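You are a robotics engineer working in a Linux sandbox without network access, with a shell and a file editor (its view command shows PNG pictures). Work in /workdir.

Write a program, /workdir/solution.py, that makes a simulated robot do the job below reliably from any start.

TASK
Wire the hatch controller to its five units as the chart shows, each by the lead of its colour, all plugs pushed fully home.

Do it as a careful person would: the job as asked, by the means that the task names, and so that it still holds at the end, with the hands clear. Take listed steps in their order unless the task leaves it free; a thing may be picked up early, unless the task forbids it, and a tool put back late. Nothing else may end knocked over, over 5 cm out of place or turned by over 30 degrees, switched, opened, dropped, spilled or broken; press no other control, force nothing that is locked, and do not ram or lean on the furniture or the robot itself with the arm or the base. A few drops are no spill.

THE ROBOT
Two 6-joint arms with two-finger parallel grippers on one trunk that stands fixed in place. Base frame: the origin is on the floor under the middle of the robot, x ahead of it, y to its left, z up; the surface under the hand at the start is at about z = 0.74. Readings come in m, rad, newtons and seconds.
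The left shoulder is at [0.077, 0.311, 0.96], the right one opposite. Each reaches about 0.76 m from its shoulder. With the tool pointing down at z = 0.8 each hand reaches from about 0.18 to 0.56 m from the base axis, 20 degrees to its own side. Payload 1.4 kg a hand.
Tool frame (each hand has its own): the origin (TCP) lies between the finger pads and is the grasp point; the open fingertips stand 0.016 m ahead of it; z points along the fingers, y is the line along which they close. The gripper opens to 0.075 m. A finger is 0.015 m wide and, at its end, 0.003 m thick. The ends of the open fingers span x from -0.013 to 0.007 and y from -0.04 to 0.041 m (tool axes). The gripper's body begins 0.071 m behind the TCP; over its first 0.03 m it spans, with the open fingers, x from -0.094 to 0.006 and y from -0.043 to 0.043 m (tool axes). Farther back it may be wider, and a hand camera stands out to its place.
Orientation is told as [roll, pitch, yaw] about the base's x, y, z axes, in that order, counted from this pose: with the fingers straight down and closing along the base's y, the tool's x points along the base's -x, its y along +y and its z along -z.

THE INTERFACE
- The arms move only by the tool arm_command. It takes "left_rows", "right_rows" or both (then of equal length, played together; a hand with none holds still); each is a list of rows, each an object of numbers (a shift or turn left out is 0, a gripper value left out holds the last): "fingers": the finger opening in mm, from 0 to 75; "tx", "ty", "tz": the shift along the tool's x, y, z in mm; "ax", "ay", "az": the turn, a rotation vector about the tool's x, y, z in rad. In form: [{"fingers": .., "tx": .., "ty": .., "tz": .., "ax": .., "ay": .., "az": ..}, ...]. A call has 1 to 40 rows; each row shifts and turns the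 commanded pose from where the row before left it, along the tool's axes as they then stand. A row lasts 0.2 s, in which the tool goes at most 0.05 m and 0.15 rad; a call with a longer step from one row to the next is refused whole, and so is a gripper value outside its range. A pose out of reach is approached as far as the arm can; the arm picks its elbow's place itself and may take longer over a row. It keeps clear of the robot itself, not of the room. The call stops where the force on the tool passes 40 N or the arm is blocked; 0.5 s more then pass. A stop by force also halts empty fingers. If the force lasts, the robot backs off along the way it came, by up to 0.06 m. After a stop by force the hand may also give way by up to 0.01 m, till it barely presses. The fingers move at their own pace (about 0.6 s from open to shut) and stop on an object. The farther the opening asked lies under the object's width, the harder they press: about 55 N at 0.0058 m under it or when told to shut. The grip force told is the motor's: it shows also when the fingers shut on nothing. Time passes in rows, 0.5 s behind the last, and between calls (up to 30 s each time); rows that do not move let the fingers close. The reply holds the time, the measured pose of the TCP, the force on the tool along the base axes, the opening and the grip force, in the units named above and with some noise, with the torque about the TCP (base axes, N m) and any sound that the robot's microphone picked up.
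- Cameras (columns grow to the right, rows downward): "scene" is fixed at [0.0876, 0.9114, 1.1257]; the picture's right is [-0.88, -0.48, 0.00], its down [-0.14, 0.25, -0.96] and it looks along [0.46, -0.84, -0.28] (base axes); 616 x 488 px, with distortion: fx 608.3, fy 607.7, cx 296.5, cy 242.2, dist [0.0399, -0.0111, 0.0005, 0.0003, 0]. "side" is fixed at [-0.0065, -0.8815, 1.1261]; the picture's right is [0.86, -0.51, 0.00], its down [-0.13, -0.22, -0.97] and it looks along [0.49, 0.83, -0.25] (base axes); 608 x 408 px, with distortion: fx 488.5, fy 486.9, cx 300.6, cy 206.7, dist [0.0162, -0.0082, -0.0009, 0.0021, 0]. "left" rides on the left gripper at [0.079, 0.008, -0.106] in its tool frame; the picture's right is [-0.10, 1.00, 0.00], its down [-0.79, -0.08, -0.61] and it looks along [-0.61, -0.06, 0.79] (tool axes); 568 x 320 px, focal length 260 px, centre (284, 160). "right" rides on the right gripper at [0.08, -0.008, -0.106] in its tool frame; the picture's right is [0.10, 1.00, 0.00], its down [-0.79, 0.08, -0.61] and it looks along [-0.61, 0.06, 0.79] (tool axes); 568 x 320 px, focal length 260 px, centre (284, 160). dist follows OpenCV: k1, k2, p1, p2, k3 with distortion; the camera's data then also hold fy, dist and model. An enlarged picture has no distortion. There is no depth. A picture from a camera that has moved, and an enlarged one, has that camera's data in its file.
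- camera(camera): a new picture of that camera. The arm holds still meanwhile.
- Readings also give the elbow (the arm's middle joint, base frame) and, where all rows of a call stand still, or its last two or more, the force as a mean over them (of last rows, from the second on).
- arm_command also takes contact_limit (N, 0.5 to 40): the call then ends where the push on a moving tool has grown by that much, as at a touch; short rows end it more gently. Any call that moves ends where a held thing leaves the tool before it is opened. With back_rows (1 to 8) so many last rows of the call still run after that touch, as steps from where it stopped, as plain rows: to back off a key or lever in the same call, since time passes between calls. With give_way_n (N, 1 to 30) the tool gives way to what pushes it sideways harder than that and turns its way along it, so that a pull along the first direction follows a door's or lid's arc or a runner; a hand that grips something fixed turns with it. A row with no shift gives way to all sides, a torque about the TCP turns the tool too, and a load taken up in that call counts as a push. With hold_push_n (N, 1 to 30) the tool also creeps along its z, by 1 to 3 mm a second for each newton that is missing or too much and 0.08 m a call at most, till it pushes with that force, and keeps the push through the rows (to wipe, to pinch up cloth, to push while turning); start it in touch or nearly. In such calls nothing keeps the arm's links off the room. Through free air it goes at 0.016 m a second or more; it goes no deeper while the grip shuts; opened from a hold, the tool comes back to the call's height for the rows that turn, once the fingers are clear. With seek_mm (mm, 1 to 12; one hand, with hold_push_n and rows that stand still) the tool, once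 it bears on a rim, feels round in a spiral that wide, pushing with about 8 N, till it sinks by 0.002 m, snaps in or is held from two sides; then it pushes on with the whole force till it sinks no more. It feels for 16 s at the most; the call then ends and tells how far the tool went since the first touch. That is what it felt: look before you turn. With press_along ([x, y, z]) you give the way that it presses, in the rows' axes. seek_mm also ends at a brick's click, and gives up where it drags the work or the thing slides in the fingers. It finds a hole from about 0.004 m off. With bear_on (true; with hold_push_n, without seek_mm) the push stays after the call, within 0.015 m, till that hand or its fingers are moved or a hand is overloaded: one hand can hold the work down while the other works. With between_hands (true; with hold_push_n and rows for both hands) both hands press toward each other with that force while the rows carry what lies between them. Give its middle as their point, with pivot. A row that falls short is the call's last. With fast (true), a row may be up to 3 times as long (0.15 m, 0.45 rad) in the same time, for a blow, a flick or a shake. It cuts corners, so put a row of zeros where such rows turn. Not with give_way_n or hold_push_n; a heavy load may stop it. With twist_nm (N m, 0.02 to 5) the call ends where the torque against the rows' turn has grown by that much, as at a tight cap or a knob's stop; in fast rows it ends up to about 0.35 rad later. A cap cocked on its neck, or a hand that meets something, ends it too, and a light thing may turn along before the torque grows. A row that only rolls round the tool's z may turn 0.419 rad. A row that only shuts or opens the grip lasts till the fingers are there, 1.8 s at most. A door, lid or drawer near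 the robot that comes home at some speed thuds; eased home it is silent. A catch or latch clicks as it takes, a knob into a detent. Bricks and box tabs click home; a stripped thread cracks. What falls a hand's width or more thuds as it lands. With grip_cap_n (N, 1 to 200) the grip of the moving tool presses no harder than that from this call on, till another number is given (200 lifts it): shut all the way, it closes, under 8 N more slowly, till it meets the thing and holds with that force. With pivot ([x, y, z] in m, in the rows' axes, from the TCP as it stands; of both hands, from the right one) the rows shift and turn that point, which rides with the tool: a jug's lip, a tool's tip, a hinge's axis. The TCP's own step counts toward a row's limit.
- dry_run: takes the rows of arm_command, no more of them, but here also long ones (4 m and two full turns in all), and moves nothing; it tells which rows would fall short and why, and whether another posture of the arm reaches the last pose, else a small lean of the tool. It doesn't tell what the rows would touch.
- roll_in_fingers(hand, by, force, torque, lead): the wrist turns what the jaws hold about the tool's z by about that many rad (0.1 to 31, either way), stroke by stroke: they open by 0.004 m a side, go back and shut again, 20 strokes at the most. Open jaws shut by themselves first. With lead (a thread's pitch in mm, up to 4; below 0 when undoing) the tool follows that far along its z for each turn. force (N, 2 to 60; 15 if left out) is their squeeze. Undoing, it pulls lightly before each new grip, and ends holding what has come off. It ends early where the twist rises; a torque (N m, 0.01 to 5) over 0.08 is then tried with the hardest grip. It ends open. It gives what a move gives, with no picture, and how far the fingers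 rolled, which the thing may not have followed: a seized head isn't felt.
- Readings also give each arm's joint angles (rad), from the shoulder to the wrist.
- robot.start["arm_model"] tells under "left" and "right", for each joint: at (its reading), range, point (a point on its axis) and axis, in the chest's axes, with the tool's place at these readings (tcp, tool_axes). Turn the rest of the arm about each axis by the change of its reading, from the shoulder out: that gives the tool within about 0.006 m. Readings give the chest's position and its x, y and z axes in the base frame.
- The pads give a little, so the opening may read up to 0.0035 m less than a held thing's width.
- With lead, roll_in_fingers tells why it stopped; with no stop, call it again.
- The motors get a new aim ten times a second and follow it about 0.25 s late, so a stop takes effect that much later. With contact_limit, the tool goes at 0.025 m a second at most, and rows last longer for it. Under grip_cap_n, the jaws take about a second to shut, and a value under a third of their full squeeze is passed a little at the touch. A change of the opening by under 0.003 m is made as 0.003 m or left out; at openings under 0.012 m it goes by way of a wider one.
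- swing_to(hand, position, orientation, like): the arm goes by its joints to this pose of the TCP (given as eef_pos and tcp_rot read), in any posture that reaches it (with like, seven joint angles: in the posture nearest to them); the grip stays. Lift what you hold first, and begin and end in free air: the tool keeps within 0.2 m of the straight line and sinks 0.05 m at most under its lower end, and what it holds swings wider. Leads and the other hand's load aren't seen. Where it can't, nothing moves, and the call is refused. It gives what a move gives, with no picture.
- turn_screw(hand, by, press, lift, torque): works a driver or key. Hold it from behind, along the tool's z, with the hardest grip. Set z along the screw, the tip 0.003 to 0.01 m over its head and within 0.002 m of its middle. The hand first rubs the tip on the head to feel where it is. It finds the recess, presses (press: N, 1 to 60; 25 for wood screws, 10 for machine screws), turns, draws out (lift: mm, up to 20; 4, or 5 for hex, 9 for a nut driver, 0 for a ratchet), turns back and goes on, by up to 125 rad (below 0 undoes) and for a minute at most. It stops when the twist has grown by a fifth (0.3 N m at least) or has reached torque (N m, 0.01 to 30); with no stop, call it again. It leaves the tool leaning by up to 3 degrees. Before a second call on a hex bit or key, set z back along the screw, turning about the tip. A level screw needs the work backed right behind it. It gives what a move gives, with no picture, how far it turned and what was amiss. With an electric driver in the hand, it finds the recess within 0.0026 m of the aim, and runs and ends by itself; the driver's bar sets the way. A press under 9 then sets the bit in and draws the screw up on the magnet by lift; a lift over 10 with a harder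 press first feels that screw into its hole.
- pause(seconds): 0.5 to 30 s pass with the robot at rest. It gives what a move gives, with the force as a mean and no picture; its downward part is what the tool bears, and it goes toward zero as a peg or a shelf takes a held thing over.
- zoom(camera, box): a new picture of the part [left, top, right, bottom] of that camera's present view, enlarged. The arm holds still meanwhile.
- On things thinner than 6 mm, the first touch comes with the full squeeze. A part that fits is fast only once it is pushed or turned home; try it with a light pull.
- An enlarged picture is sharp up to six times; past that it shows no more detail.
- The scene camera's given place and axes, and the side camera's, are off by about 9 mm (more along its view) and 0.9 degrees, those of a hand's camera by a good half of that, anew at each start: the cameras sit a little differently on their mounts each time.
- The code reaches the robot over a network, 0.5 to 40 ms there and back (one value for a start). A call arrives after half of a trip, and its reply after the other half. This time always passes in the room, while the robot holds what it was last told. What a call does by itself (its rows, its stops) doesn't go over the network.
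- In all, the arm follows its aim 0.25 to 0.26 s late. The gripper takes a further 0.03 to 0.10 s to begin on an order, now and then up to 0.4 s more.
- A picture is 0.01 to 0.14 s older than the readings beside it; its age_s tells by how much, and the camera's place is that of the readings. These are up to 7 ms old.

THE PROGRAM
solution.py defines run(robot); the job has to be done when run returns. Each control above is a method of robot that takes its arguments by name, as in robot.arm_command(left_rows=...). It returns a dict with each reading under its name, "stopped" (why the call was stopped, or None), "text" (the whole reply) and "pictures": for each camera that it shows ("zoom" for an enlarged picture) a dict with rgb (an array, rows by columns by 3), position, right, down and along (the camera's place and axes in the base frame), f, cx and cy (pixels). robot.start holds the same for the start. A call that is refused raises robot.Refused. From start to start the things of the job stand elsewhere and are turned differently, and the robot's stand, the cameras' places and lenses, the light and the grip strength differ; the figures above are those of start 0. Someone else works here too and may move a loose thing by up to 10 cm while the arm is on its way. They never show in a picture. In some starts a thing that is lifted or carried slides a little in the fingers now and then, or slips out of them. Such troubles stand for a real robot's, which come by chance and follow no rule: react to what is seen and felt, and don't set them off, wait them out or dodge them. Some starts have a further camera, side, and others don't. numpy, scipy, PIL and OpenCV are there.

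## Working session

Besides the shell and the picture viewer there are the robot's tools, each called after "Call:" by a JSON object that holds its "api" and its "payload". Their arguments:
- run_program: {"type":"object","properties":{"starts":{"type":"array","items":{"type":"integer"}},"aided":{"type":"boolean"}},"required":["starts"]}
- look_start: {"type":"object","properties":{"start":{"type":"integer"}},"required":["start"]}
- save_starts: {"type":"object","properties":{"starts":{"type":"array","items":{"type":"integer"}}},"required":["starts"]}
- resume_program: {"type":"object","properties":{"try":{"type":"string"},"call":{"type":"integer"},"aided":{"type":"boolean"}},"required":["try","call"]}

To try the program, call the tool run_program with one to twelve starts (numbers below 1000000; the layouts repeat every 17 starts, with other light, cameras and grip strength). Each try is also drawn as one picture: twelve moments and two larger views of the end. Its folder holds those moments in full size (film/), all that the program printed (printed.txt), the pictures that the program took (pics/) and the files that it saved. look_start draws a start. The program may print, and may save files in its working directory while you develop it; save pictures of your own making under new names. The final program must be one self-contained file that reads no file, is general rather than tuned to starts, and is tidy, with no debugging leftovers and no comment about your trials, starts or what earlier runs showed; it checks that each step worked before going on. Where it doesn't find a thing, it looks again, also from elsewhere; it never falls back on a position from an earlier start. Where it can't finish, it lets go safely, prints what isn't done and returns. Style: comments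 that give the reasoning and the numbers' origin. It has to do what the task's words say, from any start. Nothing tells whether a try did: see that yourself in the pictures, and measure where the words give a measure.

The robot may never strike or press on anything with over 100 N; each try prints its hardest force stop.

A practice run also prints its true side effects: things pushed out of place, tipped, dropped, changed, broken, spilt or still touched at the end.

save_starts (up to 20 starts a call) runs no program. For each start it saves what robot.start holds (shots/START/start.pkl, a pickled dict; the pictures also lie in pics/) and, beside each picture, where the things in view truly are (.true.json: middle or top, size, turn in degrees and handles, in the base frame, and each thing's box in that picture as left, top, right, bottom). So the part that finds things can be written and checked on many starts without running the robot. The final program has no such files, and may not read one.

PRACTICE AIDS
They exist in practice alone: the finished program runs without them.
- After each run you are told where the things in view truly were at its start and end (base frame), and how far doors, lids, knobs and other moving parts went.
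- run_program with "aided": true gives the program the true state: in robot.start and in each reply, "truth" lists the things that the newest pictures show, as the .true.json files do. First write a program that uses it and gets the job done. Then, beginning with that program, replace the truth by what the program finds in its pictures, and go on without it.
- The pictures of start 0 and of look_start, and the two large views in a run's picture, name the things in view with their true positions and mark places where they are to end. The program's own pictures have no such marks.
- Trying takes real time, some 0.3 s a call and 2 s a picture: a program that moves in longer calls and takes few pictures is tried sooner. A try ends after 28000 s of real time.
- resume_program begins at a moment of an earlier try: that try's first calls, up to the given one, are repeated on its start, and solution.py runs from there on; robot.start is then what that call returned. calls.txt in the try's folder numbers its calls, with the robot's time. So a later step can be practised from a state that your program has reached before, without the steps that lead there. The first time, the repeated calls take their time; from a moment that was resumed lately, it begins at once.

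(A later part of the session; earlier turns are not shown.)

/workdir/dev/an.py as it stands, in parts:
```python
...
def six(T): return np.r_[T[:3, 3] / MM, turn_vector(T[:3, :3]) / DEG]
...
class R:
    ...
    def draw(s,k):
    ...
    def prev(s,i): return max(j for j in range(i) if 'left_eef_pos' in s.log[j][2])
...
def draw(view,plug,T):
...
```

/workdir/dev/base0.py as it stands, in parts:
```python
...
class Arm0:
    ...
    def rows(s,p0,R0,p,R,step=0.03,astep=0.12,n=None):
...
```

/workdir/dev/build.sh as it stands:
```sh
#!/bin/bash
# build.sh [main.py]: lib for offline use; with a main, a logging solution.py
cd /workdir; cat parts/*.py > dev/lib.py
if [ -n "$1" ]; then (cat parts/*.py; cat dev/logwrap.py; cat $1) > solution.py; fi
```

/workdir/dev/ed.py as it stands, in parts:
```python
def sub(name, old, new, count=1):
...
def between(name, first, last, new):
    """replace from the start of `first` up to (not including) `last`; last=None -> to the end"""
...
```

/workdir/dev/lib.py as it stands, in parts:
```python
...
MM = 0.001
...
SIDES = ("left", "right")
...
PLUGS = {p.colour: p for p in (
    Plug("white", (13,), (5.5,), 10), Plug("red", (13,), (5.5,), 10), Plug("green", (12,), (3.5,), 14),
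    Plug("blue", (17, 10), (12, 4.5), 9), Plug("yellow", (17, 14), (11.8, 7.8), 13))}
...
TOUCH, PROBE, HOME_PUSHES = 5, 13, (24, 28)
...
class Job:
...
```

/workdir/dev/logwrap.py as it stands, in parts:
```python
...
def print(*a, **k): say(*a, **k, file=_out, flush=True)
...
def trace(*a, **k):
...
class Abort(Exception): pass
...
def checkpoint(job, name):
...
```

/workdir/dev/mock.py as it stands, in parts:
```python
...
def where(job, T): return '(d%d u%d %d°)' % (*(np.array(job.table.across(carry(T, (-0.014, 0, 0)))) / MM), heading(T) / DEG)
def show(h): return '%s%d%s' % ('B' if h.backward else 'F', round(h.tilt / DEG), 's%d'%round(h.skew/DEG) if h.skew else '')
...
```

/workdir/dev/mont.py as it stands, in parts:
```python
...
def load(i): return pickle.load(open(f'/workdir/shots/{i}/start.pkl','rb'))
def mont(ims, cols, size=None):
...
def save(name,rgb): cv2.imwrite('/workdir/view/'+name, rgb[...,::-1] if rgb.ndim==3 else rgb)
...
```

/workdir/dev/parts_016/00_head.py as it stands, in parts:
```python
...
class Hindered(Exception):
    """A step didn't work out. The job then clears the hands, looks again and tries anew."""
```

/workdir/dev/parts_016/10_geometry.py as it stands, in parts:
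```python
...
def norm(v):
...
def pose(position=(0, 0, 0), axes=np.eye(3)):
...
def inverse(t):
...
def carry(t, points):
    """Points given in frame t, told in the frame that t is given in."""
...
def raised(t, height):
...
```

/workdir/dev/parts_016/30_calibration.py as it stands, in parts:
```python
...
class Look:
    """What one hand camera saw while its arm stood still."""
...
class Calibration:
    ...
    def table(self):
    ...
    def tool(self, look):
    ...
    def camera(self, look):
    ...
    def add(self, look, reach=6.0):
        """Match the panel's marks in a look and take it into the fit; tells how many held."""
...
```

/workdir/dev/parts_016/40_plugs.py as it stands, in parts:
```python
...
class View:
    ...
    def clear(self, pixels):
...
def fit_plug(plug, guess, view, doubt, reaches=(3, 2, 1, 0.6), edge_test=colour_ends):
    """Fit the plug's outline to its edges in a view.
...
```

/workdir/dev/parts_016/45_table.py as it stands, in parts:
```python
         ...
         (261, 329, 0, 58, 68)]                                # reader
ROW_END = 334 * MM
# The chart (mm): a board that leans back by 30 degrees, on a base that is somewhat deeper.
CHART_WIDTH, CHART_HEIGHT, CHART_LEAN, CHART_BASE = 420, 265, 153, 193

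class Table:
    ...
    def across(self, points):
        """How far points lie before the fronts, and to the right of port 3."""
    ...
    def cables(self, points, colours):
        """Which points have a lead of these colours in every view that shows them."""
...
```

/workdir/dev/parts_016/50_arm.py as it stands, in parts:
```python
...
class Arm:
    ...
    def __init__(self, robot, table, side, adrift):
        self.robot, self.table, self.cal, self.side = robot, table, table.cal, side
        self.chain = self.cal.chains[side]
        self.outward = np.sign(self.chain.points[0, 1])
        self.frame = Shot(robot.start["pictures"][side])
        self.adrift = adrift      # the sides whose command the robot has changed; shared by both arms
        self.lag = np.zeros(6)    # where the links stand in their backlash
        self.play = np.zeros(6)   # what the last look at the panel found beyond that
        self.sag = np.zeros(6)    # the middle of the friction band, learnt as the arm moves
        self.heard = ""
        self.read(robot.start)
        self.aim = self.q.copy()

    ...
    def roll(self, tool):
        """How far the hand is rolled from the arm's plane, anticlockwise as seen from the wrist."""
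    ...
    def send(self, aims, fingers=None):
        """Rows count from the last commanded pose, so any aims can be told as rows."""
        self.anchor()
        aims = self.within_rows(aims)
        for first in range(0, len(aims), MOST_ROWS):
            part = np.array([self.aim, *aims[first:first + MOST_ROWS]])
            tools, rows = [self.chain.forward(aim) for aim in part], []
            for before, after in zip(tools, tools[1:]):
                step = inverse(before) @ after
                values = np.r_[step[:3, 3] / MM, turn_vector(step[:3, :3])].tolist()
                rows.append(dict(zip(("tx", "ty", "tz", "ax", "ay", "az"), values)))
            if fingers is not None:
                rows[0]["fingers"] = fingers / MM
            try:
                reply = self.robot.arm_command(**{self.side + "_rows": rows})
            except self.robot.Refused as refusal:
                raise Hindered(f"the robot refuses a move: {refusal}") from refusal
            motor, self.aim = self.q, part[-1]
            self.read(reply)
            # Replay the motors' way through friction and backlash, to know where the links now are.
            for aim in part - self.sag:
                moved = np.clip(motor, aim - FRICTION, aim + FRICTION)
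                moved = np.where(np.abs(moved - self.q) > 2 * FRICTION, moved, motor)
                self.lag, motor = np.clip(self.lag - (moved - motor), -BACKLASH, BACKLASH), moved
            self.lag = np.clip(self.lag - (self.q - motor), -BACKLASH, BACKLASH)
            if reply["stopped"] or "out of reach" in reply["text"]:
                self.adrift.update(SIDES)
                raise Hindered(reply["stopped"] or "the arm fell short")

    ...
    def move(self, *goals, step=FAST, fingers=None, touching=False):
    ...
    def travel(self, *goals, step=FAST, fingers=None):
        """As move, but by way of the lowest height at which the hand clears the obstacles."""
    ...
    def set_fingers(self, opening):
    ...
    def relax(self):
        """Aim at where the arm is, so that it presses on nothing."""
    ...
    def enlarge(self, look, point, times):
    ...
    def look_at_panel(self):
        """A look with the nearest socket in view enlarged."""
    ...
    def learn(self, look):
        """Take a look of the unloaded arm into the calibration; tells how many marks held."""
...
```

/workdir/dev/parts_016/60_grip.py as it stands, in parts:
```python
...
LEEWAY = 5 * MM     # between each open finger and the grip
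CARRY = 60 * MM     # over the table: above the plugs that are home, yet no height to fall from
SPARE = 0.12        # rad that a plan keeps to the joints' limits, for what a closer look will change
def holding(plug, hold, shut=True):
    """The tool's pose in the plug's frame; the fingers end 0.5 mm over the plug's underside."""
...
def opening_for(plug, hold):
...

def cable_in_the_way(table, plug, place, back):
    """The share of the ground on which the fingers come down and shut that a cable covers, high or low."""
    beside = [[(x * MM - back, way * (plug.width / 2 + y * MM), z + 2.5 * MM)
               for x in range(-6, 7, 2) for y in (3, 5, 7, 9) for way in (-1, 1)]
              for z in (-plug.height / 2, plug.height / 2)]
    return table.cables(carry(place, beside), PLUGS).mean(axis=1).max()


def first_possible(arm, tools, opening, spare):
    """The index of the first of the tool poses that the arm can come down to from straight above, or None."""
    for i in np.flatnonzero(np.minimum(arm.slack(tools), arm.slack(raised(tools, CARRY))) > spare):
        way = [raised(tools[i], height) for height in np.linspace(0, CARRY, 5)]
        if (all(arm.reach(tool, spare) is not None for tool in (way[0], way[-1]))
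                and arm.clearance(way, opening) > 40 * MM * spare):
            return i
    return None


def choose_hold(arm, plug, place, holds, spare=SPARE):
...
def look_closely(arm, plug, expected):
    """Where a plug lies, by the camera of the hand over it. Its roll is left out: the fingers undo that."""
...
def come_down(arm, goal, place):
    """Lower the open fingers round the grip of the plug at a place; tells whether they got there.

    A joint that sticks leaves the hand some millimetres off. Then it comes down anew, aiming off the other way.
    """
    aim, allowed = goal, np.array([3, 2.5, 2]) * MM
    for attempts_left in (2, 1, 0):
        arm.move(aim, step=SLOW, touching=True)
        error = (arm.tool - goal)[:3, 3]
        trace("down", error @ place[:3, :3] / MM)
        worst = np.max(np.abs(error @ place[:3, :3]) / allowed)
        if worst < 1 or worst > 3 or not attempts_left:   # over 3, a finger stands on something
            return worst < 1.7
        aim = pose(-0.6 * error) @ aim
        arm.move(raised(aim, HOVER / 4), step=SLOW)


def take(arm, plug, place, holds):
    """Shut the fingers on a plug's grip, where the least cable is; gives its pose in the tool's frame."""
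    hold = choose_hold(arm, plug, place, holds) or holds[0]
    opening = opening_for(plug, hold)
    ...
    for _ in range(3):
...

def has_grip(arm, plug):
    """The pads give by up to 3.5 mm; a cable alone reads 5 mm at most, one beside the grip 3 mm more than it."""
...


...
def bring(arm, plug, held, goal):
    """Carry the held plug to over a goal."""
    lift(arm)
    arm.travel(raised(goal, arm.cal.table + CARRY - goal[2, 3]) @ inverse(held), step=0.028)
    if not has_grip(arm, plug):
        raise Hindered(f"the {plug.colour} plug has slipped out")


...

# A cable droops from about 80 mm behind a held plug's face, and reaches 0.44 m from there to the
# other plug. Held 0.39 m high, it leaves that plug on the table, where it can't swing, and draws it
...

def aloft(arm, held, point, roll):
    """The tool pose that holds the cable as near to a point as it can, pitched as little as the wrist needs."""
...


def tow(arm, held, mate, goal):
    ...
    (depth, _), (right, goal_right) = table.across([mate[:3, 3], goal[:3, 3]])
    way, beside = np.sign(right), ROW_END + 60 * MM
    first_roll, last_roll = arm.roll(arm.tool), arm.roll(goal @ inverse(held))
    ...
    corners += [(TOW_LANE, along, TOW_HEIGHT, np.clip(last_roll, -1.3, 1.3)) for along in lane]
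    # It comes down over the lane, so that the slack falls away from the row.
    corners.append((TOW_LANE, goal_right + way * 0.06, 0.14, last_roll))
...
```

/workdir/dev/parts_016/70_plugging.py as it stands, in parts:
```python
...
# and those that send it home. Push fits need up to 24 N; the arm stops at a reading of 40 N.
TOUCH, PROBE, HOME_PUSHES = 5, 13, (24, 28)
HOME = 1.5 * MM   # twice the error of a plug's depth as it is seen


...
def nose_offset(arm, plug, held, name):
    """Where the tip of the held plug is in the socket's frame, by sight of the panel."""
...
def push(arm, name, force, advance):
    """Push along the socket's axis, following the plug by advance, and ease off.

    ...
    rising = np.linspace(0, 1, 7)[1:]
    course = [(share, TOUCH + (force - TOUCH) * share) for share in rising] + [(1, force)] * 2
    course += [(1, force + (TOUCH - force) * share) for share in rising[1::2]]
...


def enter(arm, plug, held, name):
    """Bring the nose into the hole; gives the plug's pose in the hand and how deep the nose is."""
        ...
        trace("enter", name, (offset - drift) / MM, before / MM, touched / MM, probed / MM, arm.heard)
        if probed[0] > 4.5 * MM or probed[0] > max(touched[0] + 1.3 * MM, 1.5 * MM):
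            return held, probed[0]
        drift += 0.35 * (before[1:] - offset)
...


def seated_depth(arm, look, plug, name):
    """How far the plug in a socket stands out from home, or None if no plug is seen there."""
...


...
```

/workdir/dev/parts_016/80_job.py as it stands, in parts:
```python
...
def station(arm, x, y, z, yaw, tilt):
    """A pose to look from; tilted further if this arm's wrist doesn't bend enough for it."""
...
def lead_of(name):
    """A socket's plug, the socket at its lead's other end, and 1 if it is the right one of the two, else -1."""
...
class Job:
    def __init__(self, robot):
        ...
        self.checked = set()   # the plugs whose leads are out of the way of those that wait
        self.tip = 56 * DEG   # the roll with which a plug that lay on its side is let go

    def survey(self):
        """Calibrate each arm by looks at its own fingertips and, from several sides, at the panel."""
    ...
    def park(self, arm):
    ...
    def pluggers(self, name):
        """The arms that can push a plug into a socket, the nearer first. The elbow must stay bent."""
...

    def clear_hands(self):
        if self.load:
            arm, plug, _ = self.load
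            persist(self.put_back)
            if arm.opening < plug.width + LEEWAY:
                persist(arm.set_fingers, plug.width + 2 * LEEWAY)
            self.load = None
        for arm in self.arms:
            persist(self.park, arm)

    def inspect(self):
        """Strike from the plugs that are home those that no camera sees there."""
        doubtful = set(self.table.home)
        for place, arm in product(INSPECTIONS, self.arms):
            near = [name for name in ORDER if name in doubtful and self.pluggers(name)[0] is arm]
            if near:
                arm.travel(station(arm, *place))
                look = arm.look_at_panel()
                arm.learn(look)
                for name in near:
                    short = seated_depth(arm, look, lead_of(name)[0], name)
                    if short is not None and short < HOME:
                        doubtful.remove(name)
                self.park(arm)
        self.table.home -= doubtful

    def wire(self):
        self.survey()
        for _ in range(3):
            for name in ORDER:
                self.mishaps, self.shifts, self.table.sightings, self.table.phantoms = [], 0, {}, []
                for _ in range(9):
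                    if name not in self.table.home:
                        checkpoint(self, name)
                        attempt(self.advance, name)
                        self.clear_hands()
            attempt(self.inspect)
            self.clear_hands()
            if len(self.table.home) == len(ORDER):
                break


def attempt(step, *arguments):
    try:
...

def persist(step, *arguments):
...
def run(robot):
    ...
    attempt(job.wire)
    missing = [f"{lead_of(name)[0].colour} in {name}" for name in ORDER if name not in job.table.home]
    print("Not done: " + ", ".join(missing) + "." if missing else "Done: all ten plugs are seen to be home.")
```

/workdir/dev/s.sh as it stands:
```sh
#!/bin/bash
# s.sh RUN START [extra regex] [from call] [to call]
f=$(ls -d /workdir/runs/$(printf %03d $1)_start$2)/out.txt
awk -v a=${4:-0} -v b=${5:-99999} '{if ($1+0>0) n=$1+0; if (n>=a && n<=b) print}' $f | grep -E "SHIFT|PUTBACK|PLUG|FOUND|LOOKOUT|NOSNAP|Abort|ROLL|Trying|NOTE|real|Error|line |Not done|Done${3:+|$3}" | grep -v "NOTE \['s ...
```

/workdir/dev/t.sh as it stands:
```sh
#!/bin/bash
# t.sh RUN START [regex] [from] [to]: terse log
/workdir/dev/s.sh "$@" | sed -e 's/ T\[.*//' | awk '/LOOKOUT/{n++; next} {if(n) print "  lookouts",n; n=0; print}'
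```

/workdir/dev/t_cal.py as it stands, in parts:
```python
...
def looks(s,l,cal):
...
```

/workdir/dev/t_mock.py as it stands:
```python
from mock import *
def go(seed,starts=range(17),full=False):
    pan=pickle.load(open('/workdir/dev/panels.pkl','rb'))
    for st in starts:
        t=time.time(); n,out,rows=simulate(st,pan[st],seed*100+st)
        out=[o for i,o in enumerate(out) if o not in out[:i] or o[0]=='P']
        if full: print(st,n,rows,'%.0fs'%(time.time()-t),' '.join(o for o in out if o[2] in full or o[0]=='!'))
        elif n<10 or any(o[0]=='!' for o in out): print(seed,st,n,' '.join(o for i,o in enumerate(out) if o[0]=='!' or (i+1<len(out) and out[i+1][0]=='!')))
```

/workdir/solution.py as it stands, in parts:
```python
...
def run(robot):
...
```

```bash
cd /workdir && dev/py <<'EOF'
from ed import *
between('60','def cable_in_the_way','def first_possible','''def cables_beside(table, plug, place, back, height, colours):
    """On a grip's left and right, for each of the GAPS, the share of a finger's width that leads cover."""
    points = [[[(x * MM - back, way * (plug.width / 2 + gap), height + 2.5 * MM) for x in range(-6, 7, 2)]
               for gap in GAPS] for way in (1, -1)]
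    return table.cables(carry(place, points), colours).mean(axis=-1)


def cable_in_the_way(table, plug, place, back):
    """The share of the ground on which the fingers come down and shut that a cable covers, high or low."""
    return max(cables_beside(table, plug, place, back, height, PLUGS)[:, GAPS < FOOTING].mean()
               for height in (-plug.height / 2, plug.height / 2))


''')
sub('60','''CARRY = 60''','''FOOTING = 10 * MM   # beside a grip: the leeway, a fingertip's 3 mm, and 2 mm by which the hand may miss
GAPS = np.arange(3, 40, 2) * MM   # beside a grip, where cables are looked for
CARRY = 60''')
sub('60','''        aim = pose(-0.6 * error) @ aim
''','''        aim = pose(-0.25 * error) @ aim   # going up and down frees the joint, which mends the rest
''')
between('60','def take(','def has_grip','''def push_off_cables(arm, plug, place, hold):
    """Push a plug away from another lead that runs along it; gives its new pose, or None if it wasn't moved.

    Fingers that shut there would pinch that lead too, unnoticed, and then tear it from its sockets.
    """
    covered = cables_beside(arm.table, plug, place, hold.back, -plug.height / 2, set(PLUGS) - {plug.colour}) > 0.2
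    left, right = np.where(covered, GAPS, GAPS[-1]).min(axis=1)
    aside = (left - right) / 2
    moved = place @ pose((0, aside, 0))
    trace("gaps", left / MM, right / MM)
    if (min(left, right) > FOOTING or abs(aside) < 4 * MM or arm.table.across(moved[:3, 3])[0] > TABLE_EDGE - 40 * MM
            or not choose_hold(arm, plug, moved, [hold], 0.08)):
        return None
    # 7 mm over the table, an open finger clears the thickest cable and still meets the flattest grip.
    stroke = aside + np.sign(aside) * (arm.opening - plug.width) / 2
    start, end = (raised(place @ pose((0, y, 0)) @ holding(plug, hold, False), 6.5 * MM) for y in (0, stroke))
    arm.move(start, end, step=SLOW, touching=True)
    arm.table.views, arm.table.sightings = [], {}
    return moved


def shut_on(arm, plug, place, hold):
    """Come down and grip; gives the plug's pose in the tool's frame, or None with the fingers open again."""
    goal, opening = place @ holding(plug, hold, False), arm.opening
    if come_down(arm, goal, place):
        arm.table.sightings.clear()
        arm.relax()
        arm.set_fingers(0)
        trace("width", (arm.opening - plug.width) / MM)
        if has_grip(arm, plug):
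            held = inverse(holding(plug, hold))   # the fingers have centred the plug and turned it their way
            held[[0, 2], 3] += (inverse(arm.tool) @ goal)[[0, 2], 3]
            return held
        arm.set_fingers(opening)
    return None


def take(arm, plug, place, holds):
    """Shut the fingers on a plug's grip, where the least cable is; gives its pose in the tool's frame."""
    hold = choose_hold(arm, plug, place, holds) or holds[0]
    arm.travel(raised(place @ holding(plug, hold, False), HOVER), fingers=opening_for(plug, hold))
    for may_push in (True, True, True, False, False):
        first = look_closely(arm, plug, place)
        cable = {back: cable_in_the_way(arm.table, plug, first, back) for back in {hold.back for hold in holds}}
        hold = choose_hold(arm, plug, first, sorted(holds, key=lambda h: round(cable[h.back], 1)), 0.08)
        if hold is None:
            break
        trace("hold", show(hold), {round(b / MM): round(float(c), 2) for b, c in sorted(cable.items())})
        relative = holding(plug, hold, False)
        arm.travel(raised(first @ relative, HOVER / 2), step=STEADY)
        place = look_closely(arm, plug, first)
        if norm((first - place)[:3, 3]) < LEEWAY:   # else one of the looks erred, or the plug has been moved
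            if may_push and (moved := push_off_cables(arm, plug, place, hold)) is not None:
                place = moved
            elif (held := shut_on(arm, plug, place, hold)) is not None:
                return held
            else:
                holds = [other for other in holds if other.back != hold.back]
        arm.move(raised(place @ relative, HOVER), step=STEADY)
    raise Hindered(f"the fingers get no clean hold of the {plug.colour} plug")


''')
between('60','# A cable droops','def aloft','''# A cable droops from about 80 mm behind a held plug's face, and is taut at 0.4 m from there to the
# other plug. Held 0.34 m high, it leaves that plug's weight on the table, so that it doesn't swing,
# yet draws it along only 0.21 m behind and tail up, so that it climbs over other cables.
DROOP, TOW_HEIGHT, TRAIL = 80 * MM, 0.34, 0.21
TOW_LANE = 0.19   # before the fronts: outside the finished leads


''')
between('60','    way, beside = np.sign(right)','    # It comes down over','''    way = np.sign(right)
    first_roll, last_roll = arm.roll(arm.tool), arm.roll(goal @ inverse(held))
    wide, lane_roll = way * (ROW_END + TRAIL), np.clip(last_roll, -1.3, 1.3)
    corners = [(*table.across(arm.tool[:3, 3]), TOW_HEIGHT - 0.05, first_roll)]
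    if abs(right) < ROW_END + 60 * MM:
        corners.append((depth + 0.04, wide, TOW_HEIGHT, first_roll))
    corners.append((TABLE_EDGE, wide, TOW_HEIGHT, lane_roll))
    lane = np.linspace(wide, goal_right + way * (0.38 - TRAIL), 5)[1:]
    corners += [(TOW_LANE, along, TOW_HEIGHT, lane_roll) for along in lane]
''')
sub('45','''ROW_END = 334 * MM
''','''ROW_END = 334 * MM
TABLE_EDGE = 0.26   # before the fronts of the row, which is screwed to the table
''')
# arm: remember a grip
sub('50','''        self.heard = ""
''','''        self.heard = ""
        self.shutting = False     # whether the fingers were last told to shut
''')
sub('50','''                rows[0]["fingers"] = fingers / MM
''','''                rows[0]["fingers"], self.shutting = fingers / MM, fingers == 0
''')
between('80','    def clear_hands','def attempt','''    def clear_hands(self):
        if self.load:
            persist(self.put_back)
            self.load = None
        for arm in self.arms:
            if arm.shutting and arm.opening > 1.5 * MM:
                persist(arm.set_fingers, min(arm.opening + 2 * LEEWAY, 75 * MM))
            persist(self.park, arm)

    def inspect(self):
        """Look at the plugs that were pushed home: strike those that are gone, and note those that stand out."""
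        shorts = dict.fromkeys(self.table.home, np.inf)
        for place, arm in product(INSPECTIONS, self.arms):
            near = [name for name in ORDER if shorts.get(name, 0) > HOME and self.pluggers(name)[0] is arm]
            if near:
                arm.travel(station(arm, *place))
                look = arm.look_at_panel()
                arm.learn(look)
                for name in near:
                    shorts[name] = min(shorts[name], standing_out(arm, look, lead_of(name)[0], name))
                self.park(arm)
        self.table.home = {name for name, short in shorts.items() if short < np.inf}
        self.proud = {name: shorts[name] for name in ORDER if HOME < shorts.get(name, 0) < np.inf}

    def wire(self):
        self.survey()
        for _ in range(3):
            for name, short in self.proud.items():
                attempt(reseat, self.pluggers(name)[0], lead_of(name)[0], name, short)
                self.clear_hands()
            for name in ORDER:
                self.mishaps, self.shifts, self.table.sightings, self.table.phantoms = [], 0, {}, []
                for _ in range(9):
                    if name not in self.table.home:
                        checkpoint(self, name)
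                        attempt(self.advance, name)
                        self.clear_hands()
            checkpoint(self, "inspect")
            attempt(self.inspect)
            self.clear_hands()
            if not self.left_to_do():
                break

    def left_to_do(self):
        return [name for name in ORDER if name not in self.table.home or name in self.proud]


''')
sub('80','''        if not has_grip(arm, plug):
            return
''','''        if not (arm.shutting and has_grip(arm, plug)):
            return
''')
sub('80','for name in ORDER if name not in job.table.home]','for name in job.left_to_do()]')
sub('80','''        self.tip = 56''','''        self.proud = {}   # the sockets whose plugs the last inspection saw standing out, and by how much
        self.tip = 56''')
sub('70','''TOUCH, PROBE, HOME_PUSHES = 5, 13, (24, 28)
HOME = 1.5 * MM   # twice the error of a plug's depth as it is seen
''','''TOUCH, PROBE, HOME_PUSHES = 5, 13, (24, 28, 32)
HOME = 0.9 * MM   # three times the error of a plug's depth as it is seen; the latch takes within about 1 mm
''')
sub('70','[(1, force)] * 2','[(1, force)] * 3')
sub('70','''        if probed[0] > 4.5 * MM or probed[0] > max(touched[0] + 1.3 * MM, 1.5 * MM):
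''','''        gone_in = probed[0] > 4.5 * MM or probed[0] > max(touched[0] + 1.3 * MM, 1.5 * MM)
        if gone_in and norm(probed[1:]) < 4.5 * MM:   # farther off, the plug has only given way in the fingers
''')
between('70','def seated_depth',None,'''def standing_out(arm, look, plug, name):
    """How far the plug in a socket stands out from home, at its worse edge; infinite if none is seen there."""
    socket = arm.cal.socket(name)
    middle = carry(socket, plug.middle)
    shot = arm.enlarge(look, middle, min(norm(arm.camera[:3, 3] - middle) / 0.04, 6))
    view = arm.table.view(look, shot, blocks=[])
    place, share, count = fit_plug(plug, socket, view, SEATED, (5, 3, 2, 1, 0.6))
    trace("seated", name, six(inverse(socket) @ place), round(share, 2), count, view=view, plug=plug, place=place)
    edges = carry(inverse(socket) @ place, [(0, way * plug.width / 2, 0) for way in (-1, 1)])
    return -edges[:, 0].min() if share > 0.35 and count > 30 else np.inf


def latched(arm):
    return arm.heard.rfind("snap") > arm.heard.rfind("pop")


def push_home(arm, plug, held, name, depth):
    """Push a plug whose nose is so deep in its socket ever harder, till it snaps; gives the depth reached."""
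    for force in HOME_PUSHES:
        push(arm, name, force, max(plug.nose - depth, 0))
        depth = plug.nose if latched(arm) else nose_offset(arm, plug, held, name)[0]
        if latched(arm):
            break
        trace("NOSNAP", force, (depth - plug.nose) / MM, arm.heard)
    arm.relax()
    return depth


def let_go(arm, plug, name):
    """Leave a plug in its socket and look at it from above; gives how far it stands out."""
    arm.set_fingers(plug.width + 2 * LEEWAY)
    arm.move(pose((-3 * MM, 0, HOVER)) @ arm.tool, step=STEADY)
    look = arm.look_at_panel()
    arm.learn(look)
    short = standing_out(arm, look, plug, name)
    if short < np.inf:
        arm.table.home.add(name)
    return short


def reseat(arm, plug, name, short):
    """Take a plug that stands out of its socket anew, which frees it of the hand's strain, and push again."""
    trace("RESEAT", name, short / MM)
    arm.table.home.discard(name)
    place, hold = arm.cal.socket(name) @ pose((-short, 0, 0)), PLUGGING_HOLDS[0][0]
    arm.travel(raised(place @ holding(plug, hold), HOVER), fingers=opening_for(plug, hold))
    arm.move(raised(arm.tool, -HOVER / 2), step=STEADY)
    arm.learn(arm.look_at_panel())
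    arm.heard = ""
    held = shut_on(arm, plug, place, hold)
    if held is not None:
        push_home(arm, plug, held, name, plug.nose - short)
    return let_go(arm, plug, name)


def plug_in(arm, plug, held, name):
    """Push the held plug home, let go of it and see that it stays."""
    bring(arm, plug, held, arm.cal.socket(name) @ pose((-plug.nose - 30 * MM, 0, 0)))
    arm.heard = ""
    held, depth = enter(arm, plug, held, name)
    if push_home(arm, plug, held, name, depth) < plug.nose - 2.5 * MM:   # let go, it would fall out
        raise Hindered(f"the {plug.colour} plug sticks in {name}")
    short = let_go(arm, plug, name)
    # The snap is surer than the sight, which can err by 2 mm on a white plug before a light box.
    if (2.5 * MM if latched(arm) else HOME / 2) < short < np.inf:
        short = reseat(arm, plug, name, short)
    if short == np.inf:
        raise Hindered(f"the {plug.colour} plug hasn't stayed in {name}")
''')
EOF
sed -n 1,60p parts/30_calibration.py; cat dev/mock.py
```

```text
# ---------------------------------------------------------------- calibration by sight
# The joints read a few degrees off and the cameras sit some millimetres off, anew at each start.
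# Every look at the panel is kept, and all are fitted together with these unknowns.

TABLE_GUESS = 0.74
# Standard deviations before anything is seen: the brief's 2 to 6 degrees, which lie mostly in the
# base and wrist joints, and its figures for a hand camera's mount.
JOINT_DOUBT = np.array([2.0, 0.8, 0.8, 3.0, 2.0, 3.0]) * DEG
MOUNT_DOUBT = np.array([6 * MM] * 3 + [0.35 * DEG] * 3)
PANEL_DOUBT = np.array([0.3, 0.3, 2 * MM, 20 * DEG])
# What is left from one posture to the next: play in the gears, by joint.
PLAY = np.array([0.08, 0.04, 0.04, 0.08, 0.1, 0.12]) * DEG
# The links bend under their weight: rad per N m about each joint, and masses (kg) for that torque.
BENDING = np.array([0, 0.05, 0.03, 0.4, 0.8, 0.8]) * DEG
LINK_MASSES = np.array([0, 1.5, 1.0, 0.45, 0.4, 0.7])
# The point of a fingertip that the hand camera sees foremost: tool x, y past the opening, z.
FINGERTIP = np.array([5.5, 2.3, 17.0]) * MM


class Look:
    """What one hand camera saw while its arm stood still."""

    def __init__(self, side, q, opening):
        self.side, self.q, self.opening = side, q, opening
        self.shots, self.marks = [], {}
        self.play = np.zeros(6)


def ray_residuals(camera, points, slopes, sigmas, tolerance):
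    """Weighted misses of rays, and their derivative by a shift of the points."""
    seen = carry(inverse(camera), points)
    ideal = seen[:, :2] / seen[:, 2:]
    weight = 1 / np.hypot(sigmas, norm(ideal - slopes) / tolerance)   # Cauchy: strays count little
    by_seen = np.concatenate([np.broadcast_to(np.eye(2), (len(seen), 2, 2)), -ideal[:, :, None]], axis=2)
    by_point = by_seen @ camera[:3, :3].T * (weight / seen[:, 2])[:, None, None]
    return ((ideal - slopes) * weight[:, None]).ravel(), by_point


class Calibration:
    """Where the tools, the cameras and the panel truly are."""

    def __init__(self, start):
        self.chains = {s: Chain(start, s) for s in SIDES}
        self.given_mounts = {}
        for side in SIDES:
            p = start["pictures"][side]
            axes = turn(turn_vector(np.column_stack([p["right"], p["down"], p["along"]])))
            self.given_mounts[side] = inverse(self.chains[side].tool) @ pose(p["position"], axes)
        # For each arm six joint offsets and the mount's shift and turn; then the panel's x, y, z, yaw.
        self.expected = np.r_[np.zeros(24), 0.5, 0.0, TABLE_GUESS + SOCKET_HEIGHT, 0.0]
        self.doubt = np.r_[np.tile(np.r_[JOINT_DOUBT, MOUNT_DOUBT], 2), PANEL_DOUBT]
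        self.values = self.expected.copy()
        self.looks = []
        self.fingertips = {}   # side: (points in the tool's frame, slopes, standard deviations)

    def arm_values(self, side):
        return self.values[12 * SIDES.index(side):][:12]

from an import *
import json
def things(st):
    seen={}
    for f in glob.glob(f'/workdir/shots/{st}/pics/*.true.json'):
        for t in json.load(open(f))['things']: seen[(t['name'],tuple(t['centre']))]=t
    return list(seen.values())
class Fake:
    class Refused(Exception): pass
    def __init__(s,st): s.start=pickle.load(open(f'/workdir/shots/{st}/start.pkl','rb'))
def where(job, T): return '(d%d u%d %d°)' % (*(np.array(job.table.across(carry(T, (-0.014, 0, 0)))) / MM), heading(T) / DEG)
def show(h): return '%s%d%s' % ('B' if h.backward else 'F', round(h.tilt / DEG), 's%d'%round(h.skew/DEG) if h.skew else '')
def simulate(st,panel,seed=0):
    rng=np.random.default_rng(seed); out=[]
    job=Job(Fake(st)); job.cal.values[24:28]=panel; job.cal.values[24]=(0.454 if panel[0]<0.48 else 0.504)+rng.normal()*0.004; job.cal.values[25]=min(panel[1],0.10)+rng.normal()*0.008; job.cal.values[26]=0.778; job.cal.values[27]=0; job.cal.values[:6]=rng.normal(size=6)*JOINT_DOUBT; job.cal.values[12:18]=rng.normal(size=6)*JOINT_DOUBT; T=job.table
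    P={c:[level_pose(np.r_[t['centre'][:2],0.74+p.height/2],(t['yaw']+90)*DEG)@pose(-p.middle) for t in things(st) if t['name']==c+' plug'] for c,p in PLUGS.items()}
    cur={}
    def tr(*a,**k):
        if a[0]=='SHIFT': out.append('S:%s%s %s>%s%s'%(a[1][0],a[2][0],a[3],a[5],a[7]))
        if a[0]=='PLUG': out.append('P:%s%s%s'%(a[2][0],a[3][0],a[5][3:]))
    lib.trace=tr; lib.where=where; lib.show=show; lib.print=lambda s:out.append('!!'+s[12:])
    def send(arm,aims,fingers=None):
        arm.aim=aims[-1]
        if fingers is not None: arm.opening=fingers or (cur['plug'].width-MM if cur and arm.tool[2,3]<0.78 else 0)
    def follow(arm,path,fingers=None,touching=False):
        if min(map(arm.room_to_robot,path))<-0.01: out.append('!!body')
        if np.abs(np.diff(path,axis=0)).max()>0.4: out.append('!!jump')
        cur['rows']=cur.get('rows',0)+len(path)
        arm.q=path[-1]-arm.cal.joint_errors(arm.side,path[-1]); send(arm,[arm.q],fingers)
    Arm.send=send; Arm.follow=follow; Arm.learn=lambda *a:0; Arm.look_at_panel=lambda *a:None
    def close(arm,plug,exp): cur.update(plug=plug,i=int(np.argmin([distance(p,exp) for p in P[plug.colour]]))); return exp
    lib.look_closely=close
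    job.find=lambda plug,count:list(P[plug.colour])
    def drag(plug,to,length):
        for j,m in enumerate(P[plug.colour]):
            v=m[:3,3]-to; v[2]=0
            if norm(v)>length: m[:2,3]=(to+v*length/norm(v))[:2]
            if norm(v)>0.01:
                eq=-160*DEG*np.clip(-v[1],-0.4,0.4); m[:3,:3]=turn(UP*(eq+np.clip(wrap(heading(m)-eq),-0.5,0.5)))
    def lay(arm,plug,held,goal):
        _lay(arm,plug,held,goal); L=P[plug.colour]; L.pop(cur['i'])
        if L and job.behind(L[0]): L[0][:3,3]=T.spot(0.11,T.across(goal[:3,3])[1]+np.sign(T.across(L[0][:3,3])[1])*0.41,plug.height/2)
        drag(plug,goal[:3,3],0.44)
        m=L[0] if L else job.cal.socket([n for n in WIRING[plug.colour] if n in T.home][0])
        eq=160*DEG*np.clip((goal-m)[1,3],-0.36,0.36)
        L.append(level_pose(carry(goal,plug.middle),eq+np.clip(wrap(heading(goal)-eq),-0.5,0.5)*rng.uniform())@pose(-plug.middle))
    lib.lay_down=lay
    def plug_in(arm,plug,held,name):
        S=job.cal.socket(name); bring(arm,plug,held,S@pose((-plug.nose-0.03,0,0))); arm.move(S@pose((-plug.nose-0.03,0,0))@inverse(held),S@inverse(held))
        arm.opening=0.03; arm.move(raised(arm.tool,HOVER)); P[plug.colour].pop(cur['i']); drag(plug,carry(S,(-0.038,0,0)),0.41); T.home.add(name)
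    lib.plug_in=plug_in
    for a in job.arms: a.move(station(a,*PARK))
    for name in ORDER:
        job.shifts=0
        for _ in range(5):
            if name not in T.home: attempt(job.advance,name); job.clear_hands()
    for a in job.arms:
        for p in LOOKOUTS+INSPECTIONS: attempt(a.travel,station(a,*p)); attempt(job.park,a)
    return len(T.home),out,cur['rows']
_lay=lib.lay_down
```

```bash
cd /workdir && dev/py <<'EOF'
from ed import *
sub('70','''    if short < np.inf:
        arm.table.home.add(name)
    return short
''','''    if short == np.inf and not latched(arm):
        arm.table.home.discard(name)
        raise Hindered(f"the {plug.colour} plug hasn't stayed in {name}")
    arm.table.home.add(name)
    return short
''')
sub('70','''    arm.table.home.discard(name)
    place, hold''','''    place, hold''')
sub('70','''    return let_go(arm, plug, name)
''','''    let_go(arm, plug, name)
''')
between('70','    short = let_go(arm, plug, name)\n    # The snap',None,'''    short = let_go(arm, plug, name)
    # The snap is surer than the sight, which can err by 2 mm on a white plug before a light box.
    if (2.5 * MM if latched(arm) else HOME / 2) < short < np.inf:
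        reseat(arm, plug, name, short)
''')
between('70','def push_home','def let_go','''def push_home(arm, plug, held, name, depth):
    """Push a plug whose nose is so deep in its socket ever harder, till it snaps; gives the depth reached."""
    for force in HOME_PUSHES:
        if not latched(arm):
            push(arm, name, force, max(plug.nose - depth, 0))
            depth = plug.nose if latched(arm) else nose_offset(arm, plug, held, name)[0]
            trace("push" if latched(arm) else "NOSNAP", force, (depth - plug.nose) / MM, arm.heard)
    arm.relax()
    return depth


''')
EOF
cat > dev/mkresume.py <<'EOF'
"""mk((run,start,call[,last socket]),...): solution.py that resumes from the checkpoint at or before call"""
from an import *
import base64,zlib,subprocess
def mk(*cases,extra=''):
    D={}
    for n,st,call,*last in cases:
        r=R(n,st); S=pickle.load(open(r.dir+'/states.pkl','rb')); k=max(c for c in S if c<=call)
        start={a:b for a,b in r.start.items() if a not in('truth','text')}; start['pictures']={c:dict(p,rgb=np.zeros_like(p['rgb'])) for c,p in r.start['pictures'].items() if c in SIDES}
        o=r.log[r.prev(k)][2]
        D[tuple(o['left_eef_pos'])+tuple(o['right_eef_pos'])+(o['time_s']*1e-3,)]=(start,S[k],last[0] if last else None); print(r.dir.split('/')[-1],'call',k)
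    open('/workdir/dev/main_r.py','w').write('''
import base64 as _b, zlib as _z
_D=_pickle.loads(_z.decompress(_b.b64decode(%r)))
def main(L):
    global checkpoint
    now=L.start if 'left_eef_pos' in L.start else L.pause(seconds=0.5)
    key=np.r_[now['left_eef_pos'],now['right_eef_pos'],now['time_s']*1e-3]
    start,s,last=_D[min(_D,key=lambda k:norm(np.array(k)-key))]; s=_pickle.loads(s); L.start=start
    job=Job(L); c=job.cal; c.values=s['values']; c.fingertips=s['fingertips']
    for side,q,op,marks,play in s['looks']:
        K=Look(side,q,op); K.marks=marks; K.play=play; c.looks.append(K)
    job.table.chart=s['chart']; job.table.home=s['home']; job.arms[0].adrift.update(s['adrift'])
    for a,d in zip(job.arms,s['arms']): a.__dict__.update(d)
    if job.table.home: job.checked=set(PLUGS.values())
    job.survey=lambda:None; _c=checkpoint
    def checkpoint(job,name):
        if last in job.table.home: raise Abort('finished '+last)
        _c(job,name)
    %s
    attempt(job.wire); print('Done' if not job.left_to_do() else 'Not done',job.left_to_do())
'''%(base64.b64encode(zlib.compress(pickle.dumps(D))),extra))
    subprocess.run(['/workdir/dev/build.sh','dev/main_r.py'])
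EOF
dev/build.sh; dev/py <<'EOF'
from t_mock import go
go(1)
EOF
dev/py <<'EOF'
from mkresume import mk
mk((16,17,699),(16,52,973),(16,22,635,'port 5'),(16,26,740))
EOF
```

```text
016_start17 call 665
016_start52 call 962
016_start22 call 624
016_start26 call 674
```

Call:
{"api": "resume_program", "payload": {"try": "016_start52", "call": 962, "aided": true}}

```text
start 52: the program ran to its end; ended at 802 s after 85 calls; force stops 0; side effects: none; picture: runs/018_start52/film.png
truly, at the start (base frame, m): red lead middle [0.698, -0.294, 0.743]; red plug middle [0.588, -0.293, 0.746], turned 105.0 degrees; red plug middle [0.604, -0.351, 0.746], turned 105.0 degrees; green lead middle [0.218, -0.071, 0.74]; green plug middle [0.326, -0.049, 0.746], turned -94.0 degrees; green plug middle [0.323, -0.108, 0.746], turned -94.0 degrees; white lead middle [0.307, 0.417, 0.743]; white plug middle [0.414, 0.44, 0.746], turned -94.0 degrees; white plug middle [0.41, 0.38, 0.746], turned -94.0 degrees; yellow lead middle [0.742, 0.451, 0.743]; yellow plug middle [0.637, 0.457, 0.747], turned 96.0 degrees; yellow plug middle [0.643, 0.397, 0.747], turned 96.0 degrees; blue lead middle [0.282, 0.171, 0.742]; blue plug middle [0.388, 0.195, 0.745], turned -94.0 degrees; blue plug middle [0.385, 0.135, 0.745], turned -94.0 degrees; wiring chart middle [0.653, 0.114, 0.873], turned -93.0 degrees
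truly, at the end (base frame, m): red lead middle [0.333, 0.213, 0.757]; red plug middle [0.44, 0.176, 0.778], turned -90.0 degrees; red plug middle [0.44, 0.25, 0.778], turned -90.0 degrees; green lead middle [0.331, 0.224, 0.754]; green plug middle [0.442, 0.322, 0.778], turned -90.0 degrees; green plug middle [0.442, 0.138, 0.778], turned -90.0 degrees; white lead middle [0.34, 0.25, 0.753]; white plug middle [0.44, 0.4, 0.778], turned -90.0 degrees; white plug middle [0.44, 0.1, 0.778], turned -90.0 degrees; yellow lead middle [0.344, 0.013, 0.758]; yellow plug middle [0.441, -0.08, 0.778], turned -91.0 degrees; yellow plug middle [0.441, 0.024, 0.778], turned -90.0 degrees; blue lead middle [0.33, -0.07, 0.752]; blue plug middle [0.439, 0.062, 0.778], turned -90.0 degrees; blue plug middle [0.439, -0.195, 0.778], turned -90.0 degrees
```

```bash
cd /workdir; dev/t.sh 18 52 '.' | grep -v recognise | cut -c1-150
```

```text
 11 0 FOUND red (d168 u165 -94°)1.00
 11 0 PLUG port 1 red left (d168 u165 -94°) F35 b16 
 15 742 close red 0.97 101 [-0.85 -2.44 1.52 0.07 -1.56 0.03] #1
 15 742 hold F35 b16 {14: 0.32, 16: 0.34, 19: 0.38, 22: 0.45} 
 19 743 close red 0.94 81 [-0.78 0.41 0.65 0.09 0.5 -0.08] #2
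 19 743 gaps 3.00 39.00 
 24 748 close red 1.00 106 [ -4.55 -0.9 0.81 -0.26 -0.56 -12.39] #3
 24 748 hold F35 b16 {14: 0.12, 16: 0.12, 19: 0.11, 22: 0.09} 
 28 750 close red 1.00 87 [-0.16 -1.12 -0.64 -0.02 0.26 0.14] #4
 28 750 gaps 13.00 17.00 
 29 752 down [-0.18 -0.15 1.07] 
 31 754 width -1.50 
 37 762 held red [-0.82 -0.33 1.49 0.01 0.4 -0.79] 0.78 59 11.50 #5
 50 771 enter port 1 [0. 0.] [-3.02 -0.36 0.64] [ 2.7 -0.14 -0.14] [ 5.57 -0.15 -0.2 ] 
 51 775 push 24 0.00 snap 
 57 778 seated port 1 [ 0.28 -0.09 -0.14 0.05 0.11 0.41] 1.00 101 #6
 63 785 seated port 4 [ 0.28 0.02 0.01 -0.41 -0.14 -0.01] 1.00 152 #7
 64 785 seated LAMP [-1.04 0.04 0.06 0.03 -0.27 0.35] 0.55 68 #8
 65 785 seated port 3 [ 0.3 -0.06 0.13 0.06 -0.33 -0.14] 0.97 128 #9
 66 785 seated SENSOR [ 0.15 0.11 -0.02 -0. 0.29 0.16] 0.98 135 #10
 67 785 seated port 2 [ 0.46 -0.03 -0.11 -0.03 -0.03 -0.13] 1.00 128 #11
 68 785 seated port 5 [ 0.32 -0.12 -0.26 -0.26 0.25 -0.25] 1.00 158 #12
 69 785 seated MOTOR [ 0.13 0.11 -0.09 0.01 0.2 0.32] 1.00 138 #13
 70 785 seated port 1 [ 0.42 -0.07 -0.11 0.08 -0.15 0.33] 1.00 132 #14
 76 793 seated READER [ 0.09 0.17 -0.03 0.06 0.02 -0.06] 1.00 82 #15
 77 793 seated SCREEN [-0.1 0.36 -0.23 -0.09 0.7 -0.54] 1.00 146 #16
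 83 799 seated LAMP [ 0.14 -0.05 -0. -0.05 -0.19 0.41] 0.74 100 #17
Done []
real 76 cpu 4
```

Call:
{"api": "resume_program", "payload": {"try": "016_start17", "call": 665, "aided": true}}

```text
start 17: the program ran to its end; ended at 730 s after 316 calls; force stops 0; side effects: none; picture: runs/019_start17/film.png
truly, at the start (base frame, m): red lead middle [0.741, -0.307, 0.743]; red plug middle [0.621, -0.303, 0.746], turned 119.0 degrees; red plug middle [0.65, -0.356, 0.746], turned 119.0 degrees; green lead middle [0.275, -0.258, 0.742]; green plug middle [0.371, -0.203, 0.746], turned -75.0 degrees; green plug middle [0.386, -0.26, 0.746], turned -75.0 degrees; white lead middle [0.287, 0.197, 0.742]; white plug middle [0.376, 0.253, 0.746], turned -75.0 degrees; white plug middle [0.395, 0.197, 0.746], turned -74.0 degrees; yellow lead middle [0.736, 0.397, 0.743]; yellow plug middle [0.633, 0.437, 0.747], turned 84.0 degrees; yellow plug middle [0.627, 0.378, 0.747], turned 84.0 degrees; blue lead middle [0.299, 0.0, 0.742]; blue plug middle [0.399, 0.035, 0.745], turned -84.0 degrees; blue plug middle [0.407, -0.023, 0.745], turned -87.0 degrees
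truly, at the end (base frame, m): red lead middle [0.38, 0.133, 0.759]; red plug middle [0.49, 0.076, 0.778], turned -89.0 degrees; red plug middle [0.49, 0.15, 0.778], turned -90.0 degrees; green lead middle [0.392, 0.082, 0.758]; green plug middle [0.491, 0.222, 0.778], turned -90.0 degrees; green plug middle [0.492, 0.038, 0.778], turned -90.0 degrees; white lead middle [0.39, 0.153, 0.753]; white plug middle [0.49, 0.3, 0.779], turned -90.0 degrees; white plug middle [0.49, 0.0, 0.778], turned -90.0 degrees; yellow lead middle [0.384, -0.081, 0.758]; yellow plug middle [0.491, -0.18, 0.778], turned -90.0 degrees; yellow plug middle [0.491, -0.076, 0.777], turned -90.0 degrees; blue lead middle [0.387, -0.166, 0.752]; blue plug middle [0.489, -0.038, 0.778], turned -90.0 degrees; blue plug middle [0.489, -0.295, 0.778], turned -90.0 degrees
```

Call:
{"api": "resume_program", "payload": {"try": "016_start22", "call": 624, "aided": true}}

```text
start 22: the program ran to its end; ended at 519 s after 95 calls; force stops 0; side effects: none; picture: runs/020_start22/film.png
truly, at the start (base frame, m): red lead middle [0.697, -0.483, 0.743]; red plug middle [0.633, -0.395, 0.746], turned 52.0 degrees; red plug middle [0.596, -0.442, 0.746], turned 52.0 degrees; green lead middle [0.274, -0.297, 0.742]; green plug middle [0.376, -0.252, 0.746], turned -82.0 degrees; green plug middle [0.385, -0.312, 0.746], turned -82.0 degrees; white lead middle [0.279, 0.227, 0.743]; white plug middle [0.367, 0.294, 0.746], turned -69.0 degrees; white plug middle [0.388, 0.238, 0.746], turned -69.0 degrees; yellow lead middle [0.497, 0.47, 0.743]; yellow plug middle [0.392, 0.434, 0.747], turned 124.0 degrees; yellow plug middle [0.426, 0.385, 0.747], turned 124.0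 degrees; blue lead middle [0.296, 0.106, 0.744]; blue plug middle [0.398, 0.125, 0.745], turned -95.0 degrees; blue plug middle [0.401, 0.066, 0.745], turned -91.0 degrees; wiring chart middle [0.662, -0.035, 0.873], turned -91.0 degrees
truly, at the end (base frame, m): red lead middle [0.697, -0.483, 0.743]; red plug middle [0.633, -0.395, 0.746], turned 52.0 degrees; red plug middle [0.596, -0.442, 0.746], turned 52.0 degrees; green lead middle [0.354, 0.068, 0.762]; green plug middle [0.441, 0.222, 0.778], turned -89.0 degrees; green plug middle [0.442, 0.038, 0.778], turned -89.0 degrees; white lead middle [0.339, 0.147, 0.753]; white plug middle [0.44, 0.3, 0.778], turned -89.0 degrees; white plug middle [0.44, 0.0, 0.777], turned -90.0 degrees; yellow lead middle [0.329, -0.115, 0.756]; yellow plug middle [0.441, -0.18, 0.778], turned -92.0 degrees; yellow plug middle [0.441, -0.076, 0.778], turned -91.0 degrees; blue lead middle [0.336, -0.163, 0.753]; blue plug middle [0.439, -0.038, 0.778], turned -90.0 degrees; blue plug middle [0.439, -0.294, 0.778], turned -92.0 degrees
EXC
```

```bash
cd /workdir; dev/t.sh 19 17 '[A-Z]|gaps|down|Trying' | grep -v -E 'recognise|seated' | cut -c1-150;  dev/t.sh 20 22 '.' | grep -v recognise | cut -c1-150 | head -20
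```

```text
  lookouts 3
 34 473 FOUND red (d-146 u355 -149°)1.00 (d-114 u306 -149°)1.00 
 34 473 SHIFT red right (d-146 u355 -149°) -> (d90 u20 119°) 0.302 B35 b14 
 37 477 hold B35 b14 {5: 0.0, 9: 0.0, 14: 0.0, 19: 0.0, 23: 0.0} 
 40 479 gaps 39.00 39.00 
 41 481 down [ 2.92 -1.6 -1.35] 
 68 514 FOUND red (d90 u30 77°)0.87 (d127 u323 -40°)1.00 (d89 u-7 74°)0.97
 68 514 PLUG MOTOR red left (d89 u-7 74°) F35 b16 skew-24 
 72 519 hold F35 b14 skew-24 {14: 0.3, 16: 0.36, 19: 0.43, 22: 0.37} 
 76 521 gaps 39.00 5.00 
 81 526 hold F35 b16 skew-24 {14: 0.23, 16: 0.25, 19: 0.3, 22: 0.36} 
 85 528 gaps 15.00 13.00 
 86 530 down [0.76 0.05 1.53] 
 107 547 enter MOTOR [0. 0.] [-3.09 0.16 0.7 ] [1.78 0.11 0. ] [ 4.93 0.16 -0.05] 
 127 558 FOUND red (d172 u167 -83°)1.00
 127 558 PLUG port 1 red left (d172 u167 -83°) F35 b16 
 131 564 hold F35 b16 {14: 0.18, 16: 0.2, 19: 0.23, 22: 0.25} 
 135 565 gaps 23.00 39.00 
 136 567 down [ 1.39 -0.71 4.02] 
 138 570 down [1.65 2.55 1.52] 
 140 572 down [ 0.88 -0.27 1.28] 
 202 629 RESEAT SCREEN 1.69 
 207 636 down [-1.79 -1.57 -1.54] 
 212 641 NOSNAP 24 -0.52 
 217 645 NOSNAP 28 -0.55 
 222 649 NOSNAP 32 -0.54 
 264 686 RESEAT LAMP 1.06 
 269 692 down [-0.36 0.52 -0.47] 
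 276 698 NOSNAP 24 -1.42 
 281 702 NOSNAP 28 -1.20 
 286 707 NOSNAP 32 -1.39 
Done []
real 311 cpu 14
 11 0 FOUND yellow (d171 u-123 89°)1.00
 11 0 PLUG port 5 yellow right (d171 u-123 89°) F35 b16 
 15 442 close yellow 1.00 127 [ 4.05 -0.57 0.65 0.73 -0.59 0.31] #1
 15 442 hold F35 b19 {14: 0.27, 16: 0.27, 19: 0.25, 22: 0.29} 
 19 443 close yellow 0.98 111 [-0.5 -0.4 0.24 0.7 0.4 -0.33] #2
 19 443 gaps 39.00 25.00 
 20 445 down [-1.54 2.45 3.22] 
 22 448 down [ 0.94 -1.7 0.06] 
 24 450 width -0.90 
 30 457 held yellow [ 1.07 0.4 0.23 1.51 -0.05 1.21] 0.72 78 16.10 #3
 ! stopped in row 21 (right hand): the arm was blocked.
 37 472 PUTBACK (d32 u-7 13°) -> (d75 u-84 10°) 0.00 
 56 483 FOUND yellow (d69 u-79 53°)0.90
 56 483 PLUG port 5 yellow right (d69 u-79 53°) F35 b16 
 60 488 close yellow 1.00 119 [ 1.79 0.52 0.37 0.74 9.04 -12.38] #5
 60 488 hold F35 b19 {14: 0.21, 16: 0.18, 19: 0.14, 22: 0.07} 
 64 490 close yellow 0.96 108 [ 1.23 0.23 -0.58 0.3 -0.12 0.07] #6
 64 490 gaps 39.00 39.00 
 65 492 down [-1.35 -0.6 -0.34] 
 67 494 width -0.90 
```

```bash
cd /workdir
grep -h 'seated LAMP' runs/019*/out.txt; dev/py <<'EOF'
r=R(20,22); r2=R(19,17)
ks=[k for k,e in enumerate(r2.extra) if e['kind']=='close'][-2:]
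kw=[k for k,e in enumerate(r2.extra) if e['kind']=='seated' and e['plug']=='white']
print(kw)
save('a.png',mont([r.draw(1),r.draw(2),r.draw(3)]+[r2.draw(k) for k in ks]+[r2.draw(k) for k in kw[:1]+kw[2:5]],3))
EOF
```

```text
 174   604    seated LAMP [ 0.25  0.02  0.05 -0.11  0.16 -0.02] 0.66 88 #20
 236   662    seated LAMP [-1.04 -0.08 -0.01  0.03  0.19  0.22] 0.62 82 #33
 256   675    seated LAMP [-1.87  0.01  0.   -0.   -0.14  0.41] 0.75 80 #43
 262   682    seated LAMP [-1.26  0.52  0.34 -0.    0.2   0.01] 0.58 11 #44
 292   710    seated LAMP [ 0.32  0.15  0.22 -0.12  0.47  0.31] 0.75 77 #45
 298   717    seated LAMP [ 0.54  0.03  0.04 -0.07  0.98 -0.67] 0.65 86 #46
[20, 21, 33, 34, 43, 44, 45, 46, 47]
```

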